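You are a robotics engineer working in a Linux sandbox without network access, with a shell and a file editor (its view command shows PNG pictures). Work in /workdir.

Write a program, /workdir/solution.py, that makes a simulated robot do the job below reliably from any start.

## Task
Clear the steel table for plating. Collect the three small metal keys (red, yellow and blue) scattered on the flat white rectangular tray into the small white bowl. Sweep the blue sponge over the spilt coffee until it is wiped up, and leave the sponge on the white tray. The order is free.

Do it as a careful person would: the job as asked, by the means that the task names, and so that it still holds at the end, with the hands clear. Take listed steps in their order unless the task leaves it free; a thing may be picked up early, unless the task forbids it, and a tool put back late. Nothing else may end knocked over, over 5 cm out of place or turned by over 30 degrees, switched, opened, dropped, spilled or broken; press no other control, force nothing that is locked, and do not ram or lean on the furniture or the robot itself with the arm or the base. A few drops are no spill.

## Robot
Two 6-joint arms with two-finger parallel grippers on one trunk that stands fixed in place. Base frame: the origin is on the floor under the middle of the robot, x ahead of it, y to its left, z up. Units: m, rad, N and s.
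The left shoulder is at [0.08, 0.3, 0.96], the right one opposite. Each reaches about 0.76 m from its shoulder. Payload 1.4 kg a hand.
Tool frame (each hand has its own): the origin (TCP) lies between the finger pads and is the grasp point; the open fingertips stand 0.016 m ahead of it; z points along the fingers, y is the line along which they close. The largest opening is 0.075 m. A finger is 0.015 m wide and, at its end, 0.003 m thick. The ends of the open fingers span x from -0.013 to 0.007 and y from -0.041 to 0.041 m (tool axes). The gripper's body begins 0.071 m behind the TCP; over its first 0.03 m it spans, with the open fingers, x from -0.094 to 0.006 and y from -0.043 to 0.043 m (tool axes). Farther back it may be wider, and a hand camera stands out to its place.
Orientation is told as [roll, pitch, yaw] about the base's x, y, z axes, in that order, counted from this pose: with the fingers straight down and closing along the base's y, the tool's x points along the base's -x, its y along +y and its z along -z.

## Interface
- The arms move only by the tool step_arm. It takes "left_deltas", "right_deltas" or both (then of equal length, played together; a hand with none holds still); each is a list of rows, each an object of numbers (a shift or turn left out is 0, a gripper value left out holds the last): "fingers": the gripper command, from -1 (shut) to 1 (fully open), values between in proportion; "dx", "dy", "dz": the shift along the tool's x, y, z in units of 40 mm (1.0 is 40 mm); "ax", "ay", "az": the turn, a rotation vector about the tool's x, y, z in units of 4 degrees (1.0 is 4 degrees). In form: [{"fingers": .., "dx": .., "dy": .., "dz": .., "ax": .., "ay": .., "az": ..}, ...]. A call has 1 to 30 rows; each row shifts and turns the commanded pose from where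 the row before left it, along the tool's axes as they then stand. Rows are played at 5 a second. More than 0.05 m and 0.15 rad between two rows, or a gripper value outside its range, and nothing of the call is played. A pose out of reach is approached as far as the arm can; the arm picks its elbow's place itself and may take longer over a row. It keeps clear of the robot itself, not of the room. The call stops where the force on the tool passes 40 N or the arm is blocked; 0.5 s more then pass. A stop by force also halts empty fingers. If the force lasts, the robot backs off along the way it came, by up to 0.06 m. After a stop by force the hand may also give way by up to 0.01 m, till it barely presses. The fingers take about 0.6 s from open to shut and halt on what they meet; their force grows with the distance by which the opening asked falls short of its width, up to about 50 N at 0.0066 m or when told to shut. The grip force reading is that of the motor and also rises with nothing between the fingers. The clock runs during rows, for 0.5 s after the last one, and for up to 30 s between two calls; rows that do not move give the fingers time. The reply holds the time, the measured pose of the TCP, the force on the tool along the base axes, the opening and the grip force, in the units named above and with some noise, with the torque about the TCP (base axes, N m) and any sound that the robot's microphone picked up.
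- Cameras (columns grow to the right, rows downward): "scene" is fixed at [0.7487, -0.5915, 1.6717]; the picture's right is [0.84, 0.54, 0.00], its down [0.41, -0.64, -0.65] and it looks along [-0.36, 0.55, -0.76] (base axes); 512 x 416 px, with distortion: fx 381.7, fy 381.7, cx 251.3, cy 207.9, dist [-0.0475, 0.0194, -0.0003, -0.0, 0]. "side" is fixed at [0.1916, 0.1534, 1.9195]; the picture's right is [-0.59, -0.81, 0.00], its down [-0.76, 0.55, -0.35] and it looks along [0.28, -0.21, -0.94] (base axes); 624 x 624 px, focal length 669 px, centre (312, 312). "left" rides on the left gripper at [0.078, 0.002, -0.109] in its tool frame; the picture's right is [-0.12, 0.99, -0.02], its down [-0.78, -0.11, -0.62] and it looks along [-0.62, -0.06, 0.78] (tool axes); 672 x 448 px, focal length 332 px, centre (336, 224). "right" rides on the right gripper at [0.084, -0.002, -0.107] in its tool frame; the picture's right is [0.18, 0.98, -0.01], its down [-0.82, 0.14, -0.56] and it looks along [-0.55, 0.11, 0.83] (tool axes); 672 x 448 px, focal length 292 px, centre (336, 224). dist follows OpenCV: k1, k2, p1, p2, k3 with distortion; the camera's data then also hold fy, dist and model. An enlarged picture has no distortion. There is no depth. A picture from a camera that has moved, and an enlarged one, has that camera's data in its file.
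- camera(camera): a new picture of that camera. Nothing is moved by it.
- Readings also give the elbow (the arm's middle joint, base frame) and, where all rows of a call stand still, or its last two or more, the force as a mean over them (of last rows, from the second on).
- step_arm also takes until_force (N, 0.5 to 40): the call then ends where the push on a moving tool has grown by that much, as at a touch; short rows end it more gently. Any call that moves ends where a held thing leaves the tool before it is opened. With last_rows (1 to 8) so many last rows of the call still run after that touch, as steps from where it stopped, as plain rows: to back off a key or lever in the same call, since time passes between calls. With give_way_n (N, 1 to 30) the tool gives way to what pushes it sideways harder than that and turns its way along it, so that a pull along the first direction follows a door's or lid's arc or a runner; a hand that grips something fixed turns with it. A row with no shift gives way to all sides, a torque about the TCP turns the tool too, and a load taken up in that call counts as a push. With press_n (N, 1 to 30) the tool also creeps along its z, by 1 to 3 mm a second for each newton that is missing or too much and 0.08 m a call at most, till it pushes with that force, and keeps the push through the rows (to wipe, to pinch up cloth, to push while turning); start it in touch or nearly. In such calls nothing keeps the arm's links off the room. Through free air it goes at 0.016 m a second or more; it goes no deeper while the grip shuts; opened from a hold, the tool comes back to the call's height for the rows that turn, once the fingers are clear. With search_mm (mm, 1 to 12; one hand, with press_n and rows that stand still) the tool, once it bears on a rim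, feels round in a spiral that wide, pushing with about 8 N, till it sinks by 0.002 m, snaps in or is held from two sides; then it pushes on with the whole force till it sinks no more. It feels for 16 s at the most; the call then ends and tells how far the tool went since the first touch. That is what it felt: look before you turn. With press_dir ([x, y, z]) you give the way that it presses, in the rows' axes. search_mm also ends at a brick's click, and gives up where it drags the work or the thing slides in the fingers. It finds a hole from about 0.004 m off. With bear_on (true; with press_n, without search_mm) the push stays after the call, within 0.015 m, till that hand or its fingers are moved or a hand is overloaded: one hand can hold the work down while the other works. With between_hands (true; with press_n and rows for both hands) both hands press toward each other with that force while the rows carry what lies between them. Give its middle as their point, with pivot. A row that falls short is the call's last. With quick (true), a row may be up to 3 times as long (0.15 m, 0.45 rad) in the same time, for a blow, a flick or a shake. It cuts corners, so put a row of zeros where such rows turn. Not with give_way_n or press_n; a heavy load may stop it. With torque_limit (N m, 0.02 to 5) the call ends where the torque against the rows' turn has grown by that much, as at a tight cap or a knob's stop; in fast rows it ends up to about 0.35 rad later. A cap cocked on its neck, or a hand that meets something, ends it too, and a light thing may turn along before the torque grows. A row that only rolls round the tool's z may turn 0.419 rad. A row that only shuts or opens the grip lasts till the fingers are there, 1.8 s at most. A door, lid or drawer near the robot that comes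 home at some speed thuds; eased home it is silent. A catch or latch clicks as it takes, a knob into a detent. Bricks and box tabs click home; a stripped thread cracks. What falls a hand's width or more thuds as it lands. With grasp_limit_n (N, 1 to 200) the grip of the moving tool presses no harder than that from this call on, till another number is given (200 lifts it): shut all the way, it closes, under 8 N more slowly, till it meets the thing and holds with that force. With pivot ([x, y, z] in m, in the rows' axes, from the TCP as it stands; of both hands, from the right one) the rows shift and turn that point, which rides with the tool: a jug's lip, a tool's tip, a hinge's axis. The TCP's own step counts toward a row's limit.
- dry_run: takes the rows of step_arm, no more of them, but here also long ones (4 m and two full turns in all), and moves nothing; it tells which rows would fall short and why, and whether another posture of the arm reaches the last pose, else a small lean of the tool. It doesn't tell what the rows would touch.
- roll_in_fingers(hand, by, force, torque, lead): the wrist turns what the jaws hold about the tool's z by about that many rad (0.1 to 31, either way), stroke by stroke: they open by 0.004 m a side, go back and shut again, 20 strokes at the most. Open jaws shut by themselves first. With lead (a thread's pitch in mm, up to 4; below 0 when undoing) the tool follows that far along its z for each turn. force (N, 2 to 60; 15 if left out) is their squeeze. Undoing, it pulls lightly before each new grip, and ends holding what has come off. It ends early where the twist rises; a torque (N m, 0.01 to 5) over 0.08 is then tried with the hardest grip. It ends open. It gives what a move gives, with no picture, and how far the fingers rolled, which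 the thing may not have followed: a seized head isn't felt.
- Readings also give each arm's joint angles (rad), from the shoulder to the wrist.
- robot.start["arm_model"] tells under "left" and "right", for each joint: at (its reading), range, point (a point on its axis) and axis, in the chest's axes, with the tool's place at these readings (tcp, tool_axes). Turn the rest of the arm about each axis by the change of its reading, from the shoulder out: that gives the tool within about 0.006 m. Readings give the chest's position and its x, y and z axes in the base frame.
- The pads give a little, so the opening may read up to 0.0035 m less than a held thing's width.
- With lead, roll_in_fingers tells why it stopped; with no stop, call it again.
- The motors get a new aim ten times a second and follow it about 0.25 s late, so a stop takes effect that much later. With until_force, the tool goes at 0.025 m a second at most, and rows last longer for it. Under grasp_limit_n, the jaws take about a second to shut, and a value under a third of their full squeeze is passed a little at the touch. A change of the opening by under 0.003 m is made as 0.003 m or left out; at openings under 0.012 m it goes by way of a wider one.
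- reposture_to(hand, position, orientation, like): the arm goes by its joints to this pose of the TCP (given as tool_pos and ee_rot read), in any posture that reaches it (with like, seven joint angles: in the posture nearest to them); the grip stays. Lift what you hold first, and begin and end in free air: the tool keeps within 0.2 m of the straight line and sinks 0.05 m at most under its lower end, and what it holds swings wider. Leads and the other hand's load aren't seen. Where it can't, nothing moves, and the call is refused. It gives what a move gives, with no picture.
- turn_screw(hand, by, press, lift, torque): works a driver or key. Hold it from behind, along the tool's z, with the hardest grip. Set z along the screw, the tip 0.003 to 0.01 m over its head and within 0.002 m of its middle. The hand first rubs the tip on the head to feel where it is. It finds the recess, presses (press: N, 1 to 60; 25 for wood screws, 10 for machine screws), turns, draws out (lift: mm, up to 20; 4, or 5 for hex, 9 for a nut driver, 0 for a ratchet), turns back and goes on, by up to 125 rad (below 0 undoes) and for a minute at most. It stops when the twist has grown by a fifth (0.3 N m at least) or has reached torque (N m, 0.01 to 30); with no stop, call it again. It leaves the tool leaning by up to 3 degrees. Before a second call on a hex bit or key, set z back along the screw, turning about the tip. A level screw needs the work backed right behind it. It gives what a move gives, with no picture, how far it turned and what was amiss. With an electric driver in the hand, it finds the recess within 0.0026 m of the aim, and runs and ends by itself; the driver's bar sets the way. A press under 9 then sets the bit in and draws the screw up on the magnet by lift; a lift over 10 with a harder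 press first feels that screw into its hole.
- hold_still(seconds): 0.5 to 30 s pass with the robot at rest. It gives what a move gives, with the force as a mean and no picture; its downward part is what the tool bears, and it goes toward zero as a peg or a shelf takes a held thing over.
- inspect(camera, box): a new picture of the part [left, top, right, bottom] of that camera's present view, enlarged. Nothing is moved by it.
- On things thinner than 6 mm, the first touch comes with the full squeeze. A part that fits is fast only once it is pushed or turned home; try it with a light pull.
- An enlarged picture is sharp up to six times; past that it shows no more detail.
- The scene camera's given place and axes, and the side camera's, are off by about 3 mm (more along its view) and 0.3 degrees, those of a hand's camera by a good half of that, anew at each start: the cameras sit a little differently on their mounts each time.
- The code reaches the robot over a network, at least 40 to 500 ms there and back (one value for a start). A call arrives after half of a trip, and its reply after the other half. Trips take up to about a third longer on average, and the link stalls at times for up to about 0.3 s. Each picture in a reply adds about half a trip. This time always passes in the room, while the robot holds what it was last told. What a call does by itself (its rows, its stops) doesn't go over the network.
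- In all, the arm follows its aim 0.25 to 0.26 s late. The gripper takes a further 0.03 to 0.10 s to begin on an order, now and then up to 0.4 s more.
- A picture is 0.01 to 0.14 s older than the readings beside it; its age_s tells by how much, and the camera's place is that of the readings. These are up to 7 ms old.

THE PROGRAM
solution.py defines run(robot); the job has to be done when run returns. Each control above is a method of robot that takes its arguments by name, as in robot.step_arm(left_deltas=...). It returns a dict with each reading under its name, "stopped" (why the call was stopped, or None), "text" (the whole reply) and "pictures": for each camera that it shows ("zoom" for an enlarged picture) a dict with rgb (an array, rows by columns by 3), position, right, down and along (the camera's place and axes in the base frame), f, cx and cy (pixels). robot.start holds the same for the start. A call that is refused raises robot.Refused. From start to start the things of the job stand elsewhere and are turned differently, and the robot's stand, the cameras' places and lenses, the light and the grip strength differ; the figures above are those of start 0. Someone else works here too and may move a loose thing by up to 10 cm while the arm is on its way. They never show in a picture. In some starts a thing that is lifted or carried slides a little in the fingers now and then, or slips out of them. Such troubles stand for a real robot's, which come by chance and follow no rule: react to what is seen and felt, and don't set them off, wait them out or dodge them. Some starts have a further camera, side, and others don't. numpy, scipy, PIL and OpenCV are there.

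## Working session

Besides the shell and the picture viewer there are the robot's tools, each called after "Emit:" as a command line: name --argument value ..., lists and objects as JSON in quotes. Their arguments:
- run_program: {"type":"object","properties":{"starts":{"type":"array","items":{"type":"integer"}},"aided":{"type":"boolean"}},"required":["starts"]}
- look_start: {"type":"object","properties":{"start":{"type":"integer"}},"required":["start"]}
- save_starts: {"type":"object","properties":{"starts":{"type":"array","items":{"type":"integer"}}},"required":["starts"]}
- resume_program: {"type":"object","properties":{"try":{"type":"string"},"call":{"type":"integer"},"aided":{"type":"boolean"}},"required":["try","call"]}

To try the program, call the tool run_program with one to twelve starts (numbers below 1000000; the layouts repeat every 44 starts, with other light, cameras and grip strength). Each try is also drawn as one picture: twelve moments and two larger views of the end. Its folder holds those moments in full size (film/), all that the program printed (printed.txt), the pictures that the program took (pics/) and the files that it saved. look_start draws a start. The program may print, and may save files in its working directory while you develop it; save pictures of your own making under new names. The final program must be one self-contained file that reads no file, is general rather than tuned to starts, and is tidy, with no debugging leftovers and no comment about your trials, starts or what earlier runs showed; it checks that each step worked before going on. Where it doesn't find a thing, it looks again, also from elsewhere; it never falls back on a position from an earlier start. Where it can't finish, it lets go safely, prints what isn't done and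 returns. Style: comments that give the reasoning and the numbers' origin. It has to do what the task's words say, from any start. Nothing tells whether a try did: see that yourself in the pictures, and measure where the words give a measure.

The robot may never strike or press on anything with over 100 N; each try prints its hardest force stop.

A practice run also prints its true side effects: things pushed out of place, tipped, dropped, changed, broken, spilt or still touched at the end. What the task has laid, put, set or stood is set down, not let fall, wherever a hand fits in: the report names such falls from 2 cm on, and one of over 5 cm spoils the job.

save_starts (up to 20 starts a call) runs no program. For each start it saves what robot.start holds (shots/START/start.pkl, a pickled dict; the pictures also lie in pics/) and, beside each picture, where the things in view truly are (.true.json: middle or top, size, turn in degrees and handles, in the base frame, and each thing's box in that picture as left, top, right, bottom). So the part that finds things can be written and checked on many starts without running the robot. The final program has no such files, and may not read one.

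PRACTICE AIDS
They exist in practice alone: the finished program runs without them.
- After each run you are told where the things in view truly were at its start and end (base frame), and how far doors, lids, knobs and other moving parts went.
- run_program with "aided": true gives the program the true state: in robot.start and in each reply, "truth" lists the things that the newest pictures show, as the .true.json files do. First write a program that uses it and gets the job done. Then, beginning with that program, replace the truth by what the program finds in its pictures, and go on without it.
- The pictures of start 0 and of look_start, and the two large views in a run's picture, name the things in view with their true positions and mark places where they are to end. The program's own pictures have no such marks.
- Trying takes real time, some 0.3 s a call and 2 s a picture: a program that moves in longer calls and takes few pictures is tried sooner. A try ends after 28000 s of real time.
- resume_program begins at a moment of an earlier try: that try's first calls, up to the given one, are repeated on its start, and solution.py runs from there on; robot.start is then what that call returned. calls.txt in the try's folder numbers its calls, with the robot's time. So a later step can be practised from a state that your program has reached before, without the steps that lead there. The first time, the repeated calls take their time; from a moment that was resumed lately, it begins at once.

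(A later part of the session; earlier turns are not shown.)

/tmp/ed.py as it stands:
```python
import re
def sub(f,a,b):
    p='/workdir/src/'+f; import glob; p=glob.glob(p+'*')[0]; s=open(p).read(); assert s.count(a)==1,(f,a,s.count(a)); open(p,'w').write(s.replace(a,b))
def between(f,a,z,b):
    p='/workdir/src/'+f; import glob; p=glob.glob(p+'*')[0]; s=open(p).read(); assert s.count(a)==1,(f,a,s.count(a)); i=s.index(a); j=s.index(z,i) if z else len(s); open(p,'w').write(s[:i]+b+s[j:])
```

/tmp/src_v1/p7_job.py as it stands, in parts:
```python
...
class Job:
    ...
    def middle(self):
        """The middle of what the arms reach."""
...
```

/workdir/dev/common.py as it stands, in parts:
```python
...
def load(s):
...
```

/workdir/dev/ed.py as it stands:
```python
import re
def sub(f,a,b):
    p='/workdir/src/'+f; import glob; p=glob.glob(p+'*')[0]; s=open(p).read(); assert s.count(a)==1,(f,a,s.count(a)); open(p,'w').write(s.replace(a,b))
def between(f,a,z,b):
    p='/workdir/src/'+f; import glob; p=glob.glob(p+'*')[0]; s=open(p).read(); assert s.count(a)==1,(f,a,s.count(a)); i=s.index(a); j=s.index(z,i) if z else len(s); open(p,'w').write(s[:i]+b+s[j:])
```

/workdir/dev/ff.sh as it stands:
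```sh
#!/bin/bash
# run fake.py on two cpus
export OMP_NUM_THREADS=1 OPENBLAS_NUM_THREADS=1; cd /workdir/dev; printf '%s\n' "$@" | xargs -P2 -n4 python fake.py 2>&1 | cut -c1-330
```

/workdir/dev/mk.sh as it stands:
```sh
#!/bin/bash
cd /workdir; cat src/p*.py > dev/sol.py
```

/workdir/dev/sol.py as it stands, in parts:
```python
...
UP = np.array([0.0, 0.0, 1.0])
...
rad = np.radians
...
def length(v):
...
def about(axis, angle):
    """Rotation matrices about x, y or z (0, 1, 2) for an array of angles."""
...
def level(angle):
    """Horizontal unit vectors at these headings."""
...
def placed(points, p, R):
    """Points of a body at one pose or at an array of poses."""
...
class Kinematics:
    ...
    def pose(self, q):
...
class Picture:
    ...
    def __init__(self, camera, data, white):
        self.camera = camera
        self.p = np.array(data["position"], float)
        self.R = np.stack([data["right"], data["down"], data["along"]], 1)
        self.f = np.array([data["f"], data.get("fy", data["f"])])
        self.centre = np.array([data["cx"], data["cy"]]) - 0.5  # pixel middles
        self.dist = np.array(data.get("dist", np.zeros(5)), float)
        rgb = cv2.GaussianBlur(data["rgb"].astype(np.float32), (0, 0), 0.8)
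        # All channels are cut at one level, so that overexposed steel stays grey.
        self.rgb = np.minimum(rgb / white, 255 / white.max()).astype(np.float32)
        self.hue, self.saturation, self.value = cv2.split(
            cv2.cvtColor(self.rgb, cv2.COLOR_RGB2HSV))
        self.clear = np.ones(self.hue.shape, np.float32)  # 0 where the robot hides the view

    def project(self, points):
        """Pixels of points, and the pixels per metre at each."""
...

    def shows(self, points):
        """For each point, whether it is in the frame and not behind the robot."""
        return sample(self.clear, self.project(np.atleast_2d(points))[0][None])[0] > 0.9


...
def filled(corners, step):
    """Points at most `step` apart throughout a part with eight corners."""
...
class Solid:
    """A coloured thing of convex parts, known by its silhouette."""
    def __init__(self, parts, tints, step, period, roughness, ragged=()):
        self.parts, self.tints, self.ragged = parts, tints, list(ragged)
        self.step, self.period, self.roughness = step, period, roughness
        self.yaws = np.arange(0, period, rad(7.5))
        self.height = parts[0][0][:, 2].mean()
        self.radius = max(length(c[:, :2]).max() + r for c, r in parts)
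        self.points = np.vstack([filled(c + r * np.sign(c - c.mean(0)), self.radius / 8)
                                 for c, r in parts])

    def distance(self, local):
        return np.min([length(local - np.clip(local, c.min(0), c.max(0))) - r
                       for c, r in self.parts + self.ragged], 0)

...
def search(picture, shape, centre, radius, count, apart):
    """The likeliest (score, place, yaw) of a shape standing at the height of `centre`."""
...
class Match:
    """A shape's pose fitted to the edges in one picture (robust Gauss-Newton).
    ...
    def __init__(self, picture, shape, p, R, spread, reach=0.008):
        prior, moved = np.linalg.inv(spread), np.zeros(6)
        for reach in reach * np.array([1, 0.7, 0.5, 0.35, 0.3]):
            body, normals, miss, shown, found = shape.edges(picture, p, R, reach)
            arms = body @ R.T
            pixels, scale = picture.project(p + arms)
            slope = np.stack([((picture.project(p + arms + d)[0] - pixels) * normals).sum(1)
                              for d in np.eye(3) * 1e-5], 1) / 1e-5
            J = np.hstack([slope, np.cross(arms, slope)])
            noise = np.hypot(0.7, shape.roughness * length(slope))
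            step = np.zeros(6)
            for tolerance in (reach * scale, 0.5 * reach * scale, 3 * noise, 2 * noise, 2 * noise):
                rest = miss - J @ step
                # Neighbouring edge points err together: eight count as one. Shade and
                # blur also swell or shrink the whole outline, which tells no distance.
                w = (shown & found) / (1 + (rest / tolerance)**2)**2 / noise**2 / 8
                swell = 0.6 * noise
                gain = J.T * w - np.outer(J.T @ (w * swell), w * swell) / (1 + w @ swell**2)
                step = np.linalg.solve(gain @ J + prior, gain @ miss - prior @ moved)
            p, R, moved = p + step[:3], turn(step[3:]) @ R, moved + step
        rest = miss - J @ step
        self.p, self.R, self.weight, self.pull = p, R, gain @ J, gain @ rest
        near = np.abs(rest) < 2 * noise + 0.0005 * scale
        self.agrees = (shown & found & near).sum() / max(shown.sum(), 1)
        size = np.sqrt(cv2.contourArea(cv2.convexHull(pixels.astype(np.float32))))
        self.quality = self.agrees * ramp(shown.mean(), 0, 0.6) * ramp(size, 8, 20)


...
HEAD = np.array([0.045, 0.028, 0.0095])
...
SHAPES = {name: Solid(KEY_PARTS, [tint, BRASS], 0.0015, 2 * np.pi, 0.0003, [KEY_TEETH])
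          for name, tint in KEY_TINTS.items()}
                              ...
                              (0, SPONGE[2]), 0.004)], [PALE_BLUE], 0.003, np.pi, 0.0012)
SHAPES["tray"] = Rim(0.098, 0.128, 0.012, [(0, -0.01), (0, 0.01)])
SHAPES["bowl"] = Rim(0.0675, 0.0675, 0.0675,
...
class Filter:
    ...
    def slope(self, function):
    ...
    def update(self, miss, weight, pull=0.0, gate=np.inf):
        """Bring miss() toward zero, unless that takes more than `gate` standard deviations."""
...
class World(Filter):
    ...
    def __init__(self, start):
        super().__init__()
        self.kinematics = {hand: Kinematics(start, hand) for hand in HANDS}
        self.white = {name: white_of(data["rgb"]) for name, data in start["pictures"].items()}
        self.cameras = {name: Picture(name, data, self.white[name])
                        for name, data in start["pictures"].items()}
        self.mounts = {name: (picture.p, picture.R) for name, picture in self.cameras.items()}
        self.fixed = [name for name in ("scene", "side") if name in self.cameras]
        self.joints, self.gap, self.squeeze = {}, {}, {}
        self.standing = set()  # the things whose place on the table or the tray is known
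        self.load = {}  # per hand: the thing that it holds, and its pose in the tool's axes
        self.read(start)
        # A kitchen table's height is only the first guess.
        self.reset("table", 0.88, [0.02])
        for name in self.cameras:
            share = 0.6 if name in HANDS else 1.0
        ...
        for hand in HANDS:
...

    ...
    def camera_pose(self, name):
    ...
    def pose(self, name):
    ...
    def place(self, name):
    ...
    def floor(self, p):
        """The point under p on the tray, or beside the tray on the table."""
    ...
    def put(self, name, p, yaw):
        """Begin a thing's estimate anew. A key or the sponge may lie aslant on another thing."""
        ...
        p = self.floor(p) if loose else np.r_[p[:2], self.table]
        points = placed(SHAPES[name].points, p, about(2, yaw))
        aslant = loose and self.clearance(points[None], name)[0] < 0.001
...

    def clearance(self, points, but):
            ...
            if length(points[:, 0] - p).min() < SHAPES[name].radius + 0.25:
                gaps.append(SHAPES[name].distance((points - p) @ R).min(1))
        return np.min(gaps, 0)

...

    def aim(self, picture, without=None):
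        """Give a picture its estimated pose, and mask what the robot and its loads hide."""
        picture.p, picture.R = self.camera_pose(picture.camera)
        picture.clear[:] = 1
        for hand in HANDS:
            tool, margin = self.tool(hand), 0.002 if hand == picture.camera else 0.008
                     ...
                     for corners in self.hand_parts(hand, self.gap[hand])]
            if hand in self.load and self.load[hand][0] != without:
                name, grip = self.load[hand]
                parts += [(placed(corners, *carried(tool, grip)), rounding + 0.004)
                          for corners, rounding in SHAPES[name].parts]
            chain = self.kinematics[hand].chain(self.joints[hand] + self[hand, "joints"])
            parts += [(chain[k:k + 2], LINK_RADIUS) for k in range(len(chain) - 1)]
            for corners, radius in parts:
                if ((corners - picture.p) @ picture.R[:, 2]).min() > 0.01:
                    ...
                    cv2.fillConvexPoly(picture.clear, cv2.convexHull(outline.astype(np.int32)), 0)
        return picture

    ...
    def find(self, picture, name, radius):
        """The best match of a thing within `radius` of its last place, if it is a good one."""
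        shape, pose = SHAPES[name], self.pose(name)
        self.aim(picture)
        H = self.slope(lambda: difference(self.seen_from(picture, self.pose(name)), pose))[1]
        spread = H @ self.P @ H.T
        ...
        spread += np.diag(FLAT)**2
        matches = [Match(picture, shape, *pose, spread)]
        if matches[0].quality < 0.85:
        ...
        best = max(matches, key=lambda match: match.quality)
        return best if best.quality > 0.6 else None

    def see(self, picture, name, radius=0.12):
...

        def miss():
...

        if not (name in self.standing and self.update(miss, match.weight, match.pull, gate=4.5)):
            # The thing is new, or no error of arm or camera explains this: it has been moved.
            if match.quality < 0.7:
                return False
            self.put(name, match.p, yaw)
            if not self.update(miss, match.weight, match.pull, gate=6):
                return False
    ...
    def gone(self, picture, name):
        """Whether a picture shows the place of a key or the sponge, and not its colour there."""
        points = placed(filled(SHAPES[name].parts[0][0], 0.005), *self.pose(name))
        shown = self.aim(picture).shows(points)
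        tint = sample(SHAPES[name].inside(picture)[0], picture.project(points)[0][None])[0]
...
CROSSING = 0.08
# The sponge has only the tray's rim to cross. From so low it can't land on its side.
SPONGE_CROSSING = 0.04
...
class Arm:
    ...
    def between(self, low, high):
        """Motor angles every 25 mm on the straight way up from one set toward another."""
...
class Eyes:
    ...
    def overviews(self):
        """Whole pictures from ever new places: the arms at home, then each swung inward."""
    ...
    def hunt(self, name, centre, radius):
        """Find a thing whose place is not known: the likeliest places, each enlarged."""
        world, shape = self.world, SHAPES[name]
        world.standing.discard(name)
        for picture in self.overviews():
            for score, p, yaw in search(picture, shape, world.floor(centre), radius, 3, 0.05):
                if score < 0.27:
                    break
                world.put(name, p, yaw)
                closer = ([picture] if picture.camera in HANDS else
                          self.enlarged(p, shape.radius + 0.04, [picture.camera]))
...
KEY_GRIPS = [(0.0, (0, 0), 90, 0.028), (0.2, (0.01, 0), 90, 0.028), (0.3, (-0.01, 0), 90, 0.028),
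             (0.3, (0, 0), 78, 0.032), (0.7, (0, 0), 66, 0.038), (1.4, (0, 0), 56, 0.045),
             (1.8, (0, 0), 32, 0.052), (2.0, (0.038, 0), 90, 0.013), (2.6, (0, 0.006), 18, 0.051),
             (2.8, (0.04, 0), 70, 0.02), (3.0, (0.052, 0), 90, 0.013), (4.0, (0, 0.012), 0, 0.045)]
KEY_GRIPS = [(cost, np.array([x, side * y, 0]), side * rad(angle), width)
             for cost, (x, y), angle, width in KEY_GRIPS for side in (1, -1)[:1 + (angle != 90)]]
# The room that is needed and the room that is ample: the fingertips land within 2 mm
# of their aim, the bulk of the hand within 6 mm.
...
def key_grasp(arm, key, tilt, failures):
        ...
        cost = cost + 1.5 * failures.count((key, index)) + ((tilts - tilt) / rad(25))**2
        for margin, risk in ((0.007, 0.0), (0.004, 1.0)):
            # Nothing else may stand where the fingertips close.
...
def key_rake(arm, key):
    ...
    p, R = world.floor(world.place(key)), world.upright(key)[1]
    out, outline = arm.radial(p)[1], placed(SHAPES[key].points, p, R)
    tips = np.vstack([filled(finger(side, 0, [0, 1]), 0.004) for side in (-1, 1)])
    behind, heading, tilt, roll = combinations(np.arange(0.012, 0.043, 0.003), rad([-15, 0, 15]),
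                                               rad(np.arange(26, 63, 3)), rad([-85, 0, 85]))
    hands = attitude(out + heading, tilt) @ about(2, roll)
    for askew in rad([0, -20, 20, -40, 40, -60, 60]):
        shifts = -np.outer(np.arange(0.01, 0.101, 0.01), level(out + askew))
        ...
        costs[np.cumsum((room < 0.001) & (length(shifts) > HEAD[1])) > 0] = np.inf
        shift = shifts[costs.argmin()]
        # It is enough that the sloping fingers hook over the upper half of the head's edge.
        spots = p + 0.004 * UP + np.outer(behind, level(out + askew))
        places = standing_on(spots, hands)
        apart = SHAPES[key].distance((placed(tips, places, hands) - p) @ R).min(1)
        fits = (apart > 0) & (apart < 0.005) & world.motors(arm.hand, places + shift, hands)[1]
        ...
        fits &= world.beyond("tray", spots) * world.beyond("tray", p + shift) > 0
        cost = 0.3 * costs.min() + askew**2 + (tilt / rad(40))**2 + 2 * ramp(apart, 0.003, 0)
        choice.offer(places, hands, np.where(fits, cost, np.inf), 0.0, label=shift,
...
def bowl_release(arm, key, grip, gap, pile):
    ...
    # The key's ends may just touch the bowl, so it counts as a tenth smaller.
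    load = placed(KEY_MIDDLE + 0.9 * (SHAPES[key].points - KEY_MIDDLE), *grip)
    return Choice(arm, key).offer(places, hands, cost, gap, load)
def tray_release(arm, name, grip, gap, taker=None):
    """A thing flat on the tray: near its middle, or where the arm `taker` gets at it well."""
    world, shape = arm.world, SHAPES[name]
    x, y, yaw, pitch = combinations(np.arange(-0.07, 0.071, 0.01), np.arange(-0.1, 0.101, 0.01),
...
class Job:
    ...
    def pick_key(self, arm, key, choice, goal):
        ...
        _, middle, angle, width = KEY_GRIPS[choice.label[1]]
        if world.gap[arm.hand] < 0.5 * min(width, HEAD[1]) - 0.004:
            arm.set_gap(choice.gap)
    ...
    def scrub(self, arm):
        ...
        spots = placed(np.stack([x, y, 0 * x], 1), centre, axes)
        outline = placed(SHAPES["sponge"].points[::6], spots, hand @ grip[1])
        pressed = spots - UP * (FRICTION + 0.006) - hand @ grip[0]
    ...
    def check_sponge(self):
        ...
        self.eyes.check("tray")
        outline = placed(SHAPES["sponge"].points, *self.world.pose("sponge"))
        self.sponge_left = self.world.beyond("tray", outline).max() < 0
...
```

View /workdir/view/z.png

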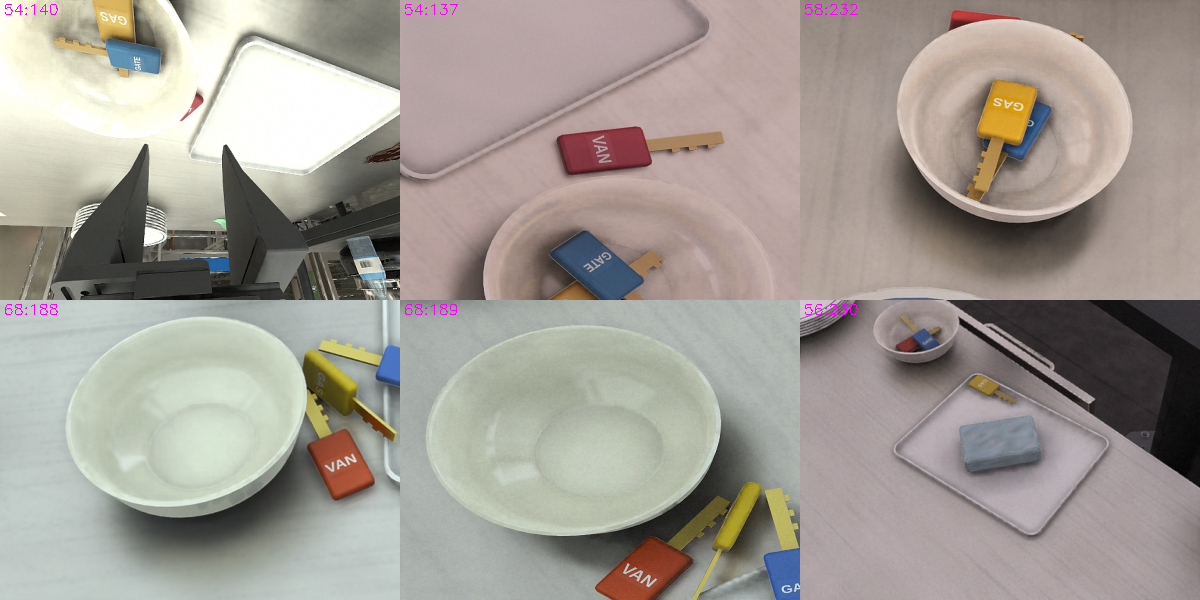

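```bash
cd /workdir/dev; cp -r ../src /tmp/src_v3; cat > /tmp/x.py <<'E'
from ed import *
import re
sub('p2','''    def distance(self, local):
        return np.min([length(local - np''','''    def on_edge(self):
        """The same thing, rolled onto its long narrow side."""
        parts, ragged = ([((c - UP * self.height) @ about(0, np.pi / 2) + UP * self.width / 2, r)
                          for c, r in some] for some in (self.parts, self.ragged))
        return Solid(parts, self.tints, self.step, self.period, self.roughness, ragged)

    def distance(self, local):
        return np.min([length(local - np''')
sub('p2','''                                 for c, r in parts])

''','''                                 for c, r in parts])
        self.width = np.ptp(self.points[:, 1])

''')
sub('p2','''SHAPES["tray"] = ''','''ON_EDGE = {name: shape.on_edge() for name, shape in SHAPES.items()}  # as a fall may leave them
SHAPES["tray"] = ''')
sub('p2','''        prior, moved = np.linalg.inv(spread), np.zeros(6)
''','''        self.shape, prior, moved = shape, np.linalg.inv(spread), np.zeros(6)
''')
sub('p2','''    def shows(self, points):
        """For each point, whether it is in the frame and not behind the robot."""''','''    def hide(self, corners, radius):
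        """Mask the convex hull of balls round these corners."""
        if ((corners - self.p) @ self.R[:, 2]).min() > 0.01:
            pixels, scale = self.project(corners)
            circle = level(np.arange(12) * np.pi / 6)[:, None, :2] * radius
            outline = np.clip(pixels + circle * scale[:, None], -2e4, 2e4).reshape(-1, 2)
            cv2.fillConvexPoly(self.clear, cv2.convexHull(outline.astype(np.int32)), 0)

    def shows(self, points):
        """For each point, whether it is in the frame and not hidden."""''')
sub('p2','# 0 where the robot hides the view','# 0 where the view is blocked')
sub('p3','''    def aim(self, picture, without=None):
        """Give a picture its estimated pose, and mask what the robot and its loads hide."""
        picture.p, picture.R = self.camera_pose(picture.camera)
        picture.clear[:] = 1
''','''    def aim(self, picture, at=None):
        """Give a picture its estimated pose, and mask what the robot and its loads hide.

        If the thing that it is aimed at lies behind the bowl, the bowl is masked too.
        """
        picture.p, picture.R = self.camera_pose(picture.camera)
        picture.clear[:] = 1
        if at and "bowl" in self.standing:
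            to_thing, to_bowl = (length((self.place(n) - picture.p)[:2]) for n in (at, "bowl"))
            if to_thing > to_bowl:
                rim = SHAPES["bowl"].points
                picture.hide(placed(np.vstack([rim, rim * [0.5, 0.5, 0]]), *self.pose("bowl")), 0)
''')
sub('p3','if hand in self.load and self.load[hand][0] != without:','if hand in self.load:')
between('p3','            for corners, radius in parts:','        return picture','''            for part in parts:
                picture.hide(*part)
''')
between('p3','        shape, pose = SHAPES[name], self.pose(name)','        H = self.slope(lambda: diff','''        pose = self.pose(name)
        self.aim(picture, name)
''')
between('p3','        matches = [Match(picture, shape, *pose, spread)]','        return best if best','''        best = Match(picture, self.shapes[name], *pose, spread)
        # A thing seldom stands on edge, so that has to be the better match by a margin.
        for shape, margin in ((SHAPES[name], 0), (ON_EDGE.get(name), 0.12)):
            if shape and best.quality < 0.85:
                found = [hit for k in range(-rungs, rungs + 1) for hit
                         in search(picture, shape, pose[0] + UP * k * rung, radius, 3, 0.012)]
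                least = max(best.quality, 0.6) + margin
                for score, p, yaw in sorted(found, key=lambda hit: -hit[0])[:4]:
                    match = score > 0.25 and Match(picture, shape, p, about(2, yaw), spread)
                    if match and match.quality > max(least, best.quality):
                        best = match
''')
sub('p3','''        if not (name in self.standing and self.update(miss, match.weight, match.pull, gate=4.5)):
''','''        if not (name in self.standing and match.shape is self.shapes[name]
                and self.update(miss, match.weight, match.pull, gate=4.5)):
''')
sub('p3','''            self.put(name, match.p, yaw)
''','''            self.shapes[name] = match.shape
            self.put(name, match.p, yaw)
''')
sub('p3','shown = self.aim(picture).shows(points)','shown = self.aim(picture, name).shows(points)')
sub('p3','''        self.standing = set()''','''        self.shapes = dict(SHAPES)
        self.standing = set()''')
for f,a in [('p3','points = placed(SHAPES[name].points, p, about(2, yaw))'),('p3','gaps.append(SHAPES[name].distance('),('p3','in SHAPES[name].parts]'),('p3','filled(SHAPES[name].parts[0][0]')]: sub(f,a,a.replace('SHAPES','self.shapes'))
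for f,a in [('p6','placed(SHAPES[key].points, p, R)'),('p6','apart = SHAPES[key]')]: sub(f,a,a.replace('SHAPES','world.shapes'))
sub('p6','0.9 * (SHAPES[key].points','0.9 * (arm.world.shapes[key].points')
sub('p6','world, shape = arm.world, SHAPES[name]','world, shape = arm.world, arm.world.shapes[name]')
sub('p7','placed(SHAPES["sponge"].points[::6], spots','placed(world.shapes["sponge"].points, spots')
sub('p7','placed(SHAPES["sponge"].points, *self','placed(self.world.shapes["sponge"].points, *self')
sub('p7','0.5 * min(width, HEAD[1]) - 0.004','0.5 * min(width, world.shapes[key].width) - 0.004')
sub('p4',"# The sponge has only the tray's rim to cross. From so low it can't land on its side.","# The sponge has only the tray's rim to cross, so it stays low and can't fall far.")
# hunt with both shapes
between('p5','        world, shape = self.world, SHAPES[name]','                if score < 0.27','''        world, shape = self.world, SHAPES[name]
        world.standing.discard(name)
        world.shapes[name] = shape
        for picture in self.overviews():
            found = [hit for way in (shape, ON_EDGE.get(name)) if way
                     for hit in search(picture, way, world.floor(centre), radius, 2, 0.05)]
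            for score, p, yaw in sorted(found, key=lambda hit: -hit[0]):
''')
# grips
sub('p6','''(3.0, (0.052, 0), 90, 0.013), (4.0, (0, 0.012), 0, 0.045)]''','''(3.0, (0.052, 0), 90, 0.013),
             (3.8, (0.04, 0.003), 90, 0.013), (4.0, (0, 0.012), 0, 0.045)]''')
sub('p6','''             for cost, (x, y), angle, width in KEY_GRIPS for side in (1, -1)[:1 + (angle != 90)]]''','''             for cost, (x, y), angle, width in KEY_GRIPS
             for side in ((1, -1) if y or angle != 90 else (1,))]''')
sub('p6','''        for margin, risk in''','''        if middle[0] > HEAD[0] / 2:
            # The fingers' lower edge, 34 degrees off their axis, shouldn't rest on the head.
            over_head = (middle[0] - HEAD[0] / 2) / np.tan(tilts + rad(34))
            cost += 5 * ((hands[..., 2] @ R[:, 0] > 0) & (over_head < HEAD[2]))
        for margin, risk in''')
sub('p6','rad(np.arange(26, 63, 3)), rad([-85, 0, 85]))','rad(np.r_[10:35:8, 38:63:3]), rad([-85, 0, 85]))')
sub('p6','rad([0, -20, 20, -40, 40, -60, 60])','rad([0, -20, 20, -40, 40, -60, 60, -90, 90, -135, 135, 180])')
sub('p6','''        shift = shifts[costs.argmin()]
''','''        if 0.3 * costs.min() >= choice.cost:
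            continue
        shift = shifts[costs.argmin()]
''')
sub('p6','+ askew**2 +','+ abs(askew) +')
E
PYTHONPATH=. python /tmp/x.py; ./mk.sh; grep -n "SHAPES\[" sol.py | grep -v '^[0-9]*:SHAPES' | cut -c1-120; head -30 t9.py; ./ff.sh 0 26 27 100001 100012 100016 102016 100022 100027 | cut -c1-200
```

```text
722:        loose = isinstance(SHAPES[name], Solid)
733:            if length(points[:, 0] - p).min() < SHAPES[name].radius + 0.25:
740:        return SHAPES[name].beyond((points - p) @ R)
762:                rim = SHAPES["bowl"].points
795:        for shape, margin in ((SHAPES[name], 0), (ON_EDGE.get(name), 0.12)):
811:        yaw, period = heading_of(match.R[:, 0]), SHAPES[name].period
833:        tint = sample(SHAPES[name].inside(picture)[0], picture.project(points)[0][None])[0]
989:            points.append(placed(SHAPES[name].points, *grip))
1087:        pictures = self.enlarged(self.world.place(name), SHAPES[name].radius + 0.08)
1092:        world, shape = self.world, SHAPES[name]
1110:        rim = self.world.place("bowl") + UP * SHAPES["bowl"].height
from lg import *
L=log('008_start0')
for i in range(25,30):
    r=L[i][2]; print(i,r['time_s'],r['right_tool_pos'],r['right_finger_gap'],r['right_finger_force'],r['text'][-150:].replace('\n',' ') if i==28 else '')
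print([k for k in L[28][2] if 'right' not in k and 'left' not in k])
print({t['name'] for e in L for t in e[2].get('truth',[])})
for run,rng in (('008_start21',range(106,115)),('008_start6',range(92,101)),('008_start18',range(86,95)),('008_start9',range(85,94)),('008_start0',range(124,133))):
    L=log(run); print(run, 'end time',[e[2].get('time_s') for e in L if 'time_s' in e[2]][-1])
    for i in rng:
        r=L[i][2]
        if L[i][0]=='step_arm': print('  ',i,len(L[i][1]['left_deltas']),r['time_s'],r['left_tool_pos'],r['left_ft_force'],r['left_finger_gap'],r['left_finger_force'],(r['stopped'] or '')[:50])
100012 Ry g0 c0.7 t18 >B 0,28,s8| Rb g5 c1.6 t35 >B 0,35,s0| Ls g c0.6 t40 >T 33| Not done: the red key is not in the bowl. 158s+14
100016 Ry g10 c2.7 t38 >B 8,38,s17| Rr g15 c5.9 t45 >B 8,40,s5| Rb RAKE 100 c10.9| Rb g9 c2.4 t38 >B 8,42,s17| Ls g c1.0 t43 >T 24| 203s+14
Traceback (most recent call last):
  File "/workdir/dev/fake.py", line 49, in <module>
    J.do(); print(s0,*o,'%.0fs+%.0f'%(F.rows*.2+F.calls*.8,time.process_time()-t0))
    ~~~~^^
  File "/workdir/dev/sol.py", line 1777, in do
    self.persist(self.move_a_key, lambda: not self.keys_left(), 14)
    ~~~~~~~~~~~~^^^^^^^^^^^^^^^^^^^^^^^^^^^^^^^^^^^^^^^^^^^^^^^^^^^
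  File "/workdir/dev/sol.py", line 1368, in persist
    self.attempt(step)
    ~~~~~~~~~~~~^^^^^^
  File "/workdir/dev/sol.py", line 1360, in attempt
    step()
    ~~~~^^
  File "/workdir/dev/sol.py", line 1565, in move_a_key
    action()
    ~~~~~~^^
  File "/workdir/dev/sol.py", line 1643, in rake_key
    arm.lift()
    ~~~~~~~~^^
  File "/workdir/dev/sol.py", line 1008, in lift
    self.go(*self.between(self.goal, top), top, pace=2 * SLOW)
    ~~~~~~~^^^^^^^^^^^^^^^^^^^^^^^^^^^^^^^^^^^^^^^^^^^^^^^^^^^
  File "/workdir/dev/sol.py", line 940, in go
    self.play(path, [self.gap] * len(path))
    ~~~~~~~~~^^^^^^^^^^^^^^^^^^^^^^^^^^^^^^
  File "/workdir/dev/sol.py", line 915, in play
    reply = self.robot.step_arm(**{self.hand + "_deltas": rows})
  File "/workdir/dev/fake.py", line 11, in step_arm
    d=np.array([r['dx'],r['dy'],r['dz']])*.04; a=rad(4)*np.array([r['ax'],r['ay'],r['az']]); assert length(d)<.05 and length(a)<.15,(d,a)
                                                                                                    ^^^^^^^^^^^^^^^^^^^^^^^^^^^^^^^
AssertionError: (array([-0.0,  0.0, -0.0]), array([ 0.0, -0.0, -0.0]))
0 Ry g0 c0.7 t18 >B 0,28,s7| Rb g0 c0.8 t18 >B 0,35,s3| Rr g13 c3.1 t18 >B 0,42,s3| Ls g c0.4 t33 >T 35| 181s+19
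26 Rb g1 c1.5 t45 >B 8,44,s16| Ry g5 c2.8 t45 >B 8,45,s19| Lr g2 c1.4 t43 >T 22| Rr g6 c1.5 t40 >B 8,52,s15| Ls g c1.7 t45 >T 22| 215s+14
27 Rr g13 c4.7 t45 >B 0,44,s0| Lb g0 c0.7 t38 >T 17| Rb g19 c5.6 t43 >B 8,35,s15| Ly RAKE 70 c4.8| Ry g9 c4.1 t45 >B 8,42,s5| Ls g c0.4 t35 >T 26| 242s+37
100001 Ry g1 c2.1 t30 >B 8,44,s25| Rr g13 c3.6 t43 >B 8,51,s12| Rb RAKE 80 c4.1| Rb g3 c1.3 t40 >B 0,47,s10| Ls g c1.8 t43 >T 18| 216s+15
100027 Rr g13 c4.7 t45 >B 0,44,s0| Lb g0 c0.7 t38 >T 17| Rb g19 c5.6 t43 >B 8,35,s15| Ly RAKE 10 c15.3| Ls g c0.4 t35 >T 26| Not done: the yellow key is not in the bowl. 210s+28
```

```bash
cd /workdir; wc -l src/*.py; cat src/p1_arm.py
```

```text
  130 src/p1_arm.py
  434 src/p2_vision.py
  282 src/p3_world.py
  191 src/p4_motion.py
   80 src/p5_eyes.py
  211 src/p6_plan.py
  457 src/p7_job.py
 1785 total
import functools
import itertools

import cv2
import numpy as np
from scipy.spatial.transform import Rotation

UP = np.array([0.0, 0.0, 1.0])
HANDS = ("left", "right")
rad = np.radians


class Trouble(Exception):
    """A step did not work; the text says which."""


# ---------------------------------------------------------------- geometry

def unit(v):
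    v = np.asarray(v, float)
    return v / np.maximum(np.linalg.norm(v, axis=-1, keepdims=True), 1e-12)


def length(v):
    return np.linalg.norm(v, axis=-1)


def wrap(angle, period=2 * np.pi):
    return (angle + period / 2) % period - period / 2


def turn(vector):
    return Rotation.from_rotvec(vector).as_matrix()


def turn_vector(matrix):
    return Rotation.from_matrix(matrix).as_rotvec()


def about(axis, angle):
    """Rotation matrices about x, y or z (0, 1, 2) for an array of angles."""
    angle = np.asarray(angle, float)
    i, j = (axis + 1) % 3, (axis + 2) % 3
    m = np.zeros(angle.shape + (3, 3))
    m[..., axis, axis] = 1
    m[..., i, i] = m[..., j, j] = np.cos(angle)
    m[..., j, i] = np.sin(angle)
    m[..., i, j] = -np.sin(angle)
    return m


def level(angle):
    """Horizontal unit vectors at these headings."""
    return about(2, angle)[..., 0]


def heading_of(v):
    return np.arctan2(v[..., 1], v[..., 0])


def attitude(heading, tilt, lean=0.0):
    """Tool axes with the fingers tilted from straight down toward a heading.

    The closing line lies across the heading, and `lean` off the horizontal.
    """
    return about(2, heading) @ about(0, lean) @ about(1, np.pi - np.asarray(tilt))


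def placed(points, p, R):
    """Points of a body at one pose or at an array of poses."""
    return np.asarray(p)[..., None, :] + points @ np.swapaxes(R, -1, -2)


def combinations(*values):
    return [a.ravel() for a in np.meshgrid(*values, indexing="ij")]


class Kinematics:
    """Closed-form model of one arm, with its lengths taken from arm_model.

    The arm is a vertical turning joint, three parallel pitch joints, a wrist
    yaw and a roll. Its angles are counted here from the upright, stretched arm.
    """

    def __init__(self, start, hand):
        model, chest = start["arm_model"][hand], np.array(start["chest position"])
        real = [i for i, (low, high) in enumerate(model["range"]) if high > low]
        point, axis = np.array(model["point"])[real] + chest, np.array(model["axis"])[real]
        tcp, R = np.array(model["tcp"]) + chest, np.array(model["tool_axes"]).T
        z = R[:, 2]
        wrist = point[5] + z * ((point[4] - point[5]) @ z)
        self.foot = np.array([point[0, 0], point[0, 1], point[1, 2]])
        self.offset = length(point[1, :2] - point[0, :2])
        self.links = length(np.diff([point[1], point[2], point[3], wrist], axis=0))
        self.wrist = R.T @ (wrist - tcp)
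        sense = np.sign([axis[0, 2], 1, 1, 1, axis[4] @ np.cross(axis[1], z), axis[5] @ z])
        ends = (np.array(model["range"])[real].T - np.array(model["at"])[real]) * sense
        ends += self.joints(tcp, R)
        self.low, self.high = ends.min(0) + 0.01, ends.max(0) - 0.01
        self.low[2] = 0.2  # the elbow stays bent, 3 mm short of the stretched arm

    def joints(self, p, R):
        """Joint angles for tool poses; too far a pose gives a straight elbow."""
        upper, fore, last = self.links
        w = p + R @ self.wrist - self.foot
        swing = heading_of(w)
        local = about(2, -swing) @ R
        pitch = np.arctan2(local[..., 0, 2], local[..., 2, 2]) % (2 * np.pi)
        yaw = -np.arcsin(np.clip(local[..., 1, 2], -1, 1))
        roll = np.arctan2(local[..., 1, 0], local[..., 1, 1])
        out = length(w[..., :2]) - self.offset - last * np.sin(pitch)
        up = w[..., 2] - last * np.cos(pitch)
        span = np.hypot(out, up)
        elbow = np.arccos(np.clip((span**2 - upper**2 - fore**2) / (2 * upper * fore), -1, 1))
        shoulder = np.arctan2(out, up) - np.arctan2(fore * np.sin(elbow),
                                                    upper + fore * np.cos(elbow))
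        return np.stack([swing, shoulder, elbow, pitch - shoulder - elbow, yaw, roll], -1)

    def chain(self, q):
        """The places of the shoulder, the elbow and the two joints of the wrist."""
        pitch = np.cumsum(q[..., :4] * [0, 1, 1, 1], -1)
        links = np.r_[0, self.links]
        out = self.offset + np.cumsum(np.sin(pitch) * links, -1)
        up = np.cumsum(np.cos(pitch) * links, -1)
        return self.foot + level(q[..., :1]) * out[..., None] + UP * up[..., None]

    def pose(self, q):
        R = (about(2, q[..., 0]) @ about(1, q[..., 1:4].sum(-1))
             @ about(0, q[..., 4]) @ about(2, q[..., 5]))
        return self.chain(q)[..., 3, :] - R @ self.wrist, R
```

```bash
cd /workdir; ls src dev; cat dev/mk.sh dev/build.sh dev/ff.sh; cat dev/ed.py
```

```text
dev:
build.sh
common.py
draw.py
e1.py
e_common.py
ed.py
exp_grip.py
exp_noside.py
exp_rake.py
exp_slip.py
exp_wipe.py
explib.py
fake.py
ff.sh
fit0.pkl
fit0.py
fit1.py
g.py
harness.py
kin.py
lastpic.py
lg.py
mk.sh
mv.py
per0.py
replay.py
sol.py
t1.py
t10.py
t11.py
t12.py
t13.py
t14.py
t15.py
t16.py
t17.py
t2.py
t3.py
t4.py
t5.py
t6.py
t8.py
t9.py
tr.sh
trace.py
verify.py

src:
p1_arm.py
p2_vision.py
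p3_world.py
p4_motion.py
p5_eyes.py
p6_plan.py
p7_job.py
#!/bin/bash
cd /workdir; cat src/p*.py > dev/sol.py
#!/bin/bash
cd /workdir; dev/mk.sh; cat dev/sol.py dev/harness.py "$@" > solution.py
python -c "import runpy; runpy.run_path('solution.py')['instrument'](None); print('built')"; python -m pyflakes solution.py 2>/dev/null
#!/bin/bash
# run fake.py on two cpus
export OMP_NUM_THREADS=1 OPENBLAS_NUM_THREADS=1; cd /workdir/dev; printf '%s\n' "$@" | xargs -P2 -n4 python fake.py 2>&1 | cut -c1-330
import re
def sub(f,a,b):
    p='/workdir/src/'+f; import glob; p=glob.glob(p+'*')[0]; s=open(p).read(); assert s.count(a)==1,(f,a,s.count(a)); open(p,'w').write(s.replace(a,b))
def between(f,a,z,b):
    p='/workdir/src/'+f; import glob; p=glob.glob(p+'*')[0]; s=open(p).read(); assert s.count(a)==1,(f,a,s.count(a)); i=s.index(a); j=s.index(z,i) if z else len(s); open(p,'w').write(s[:i]+b+s[j:])
```

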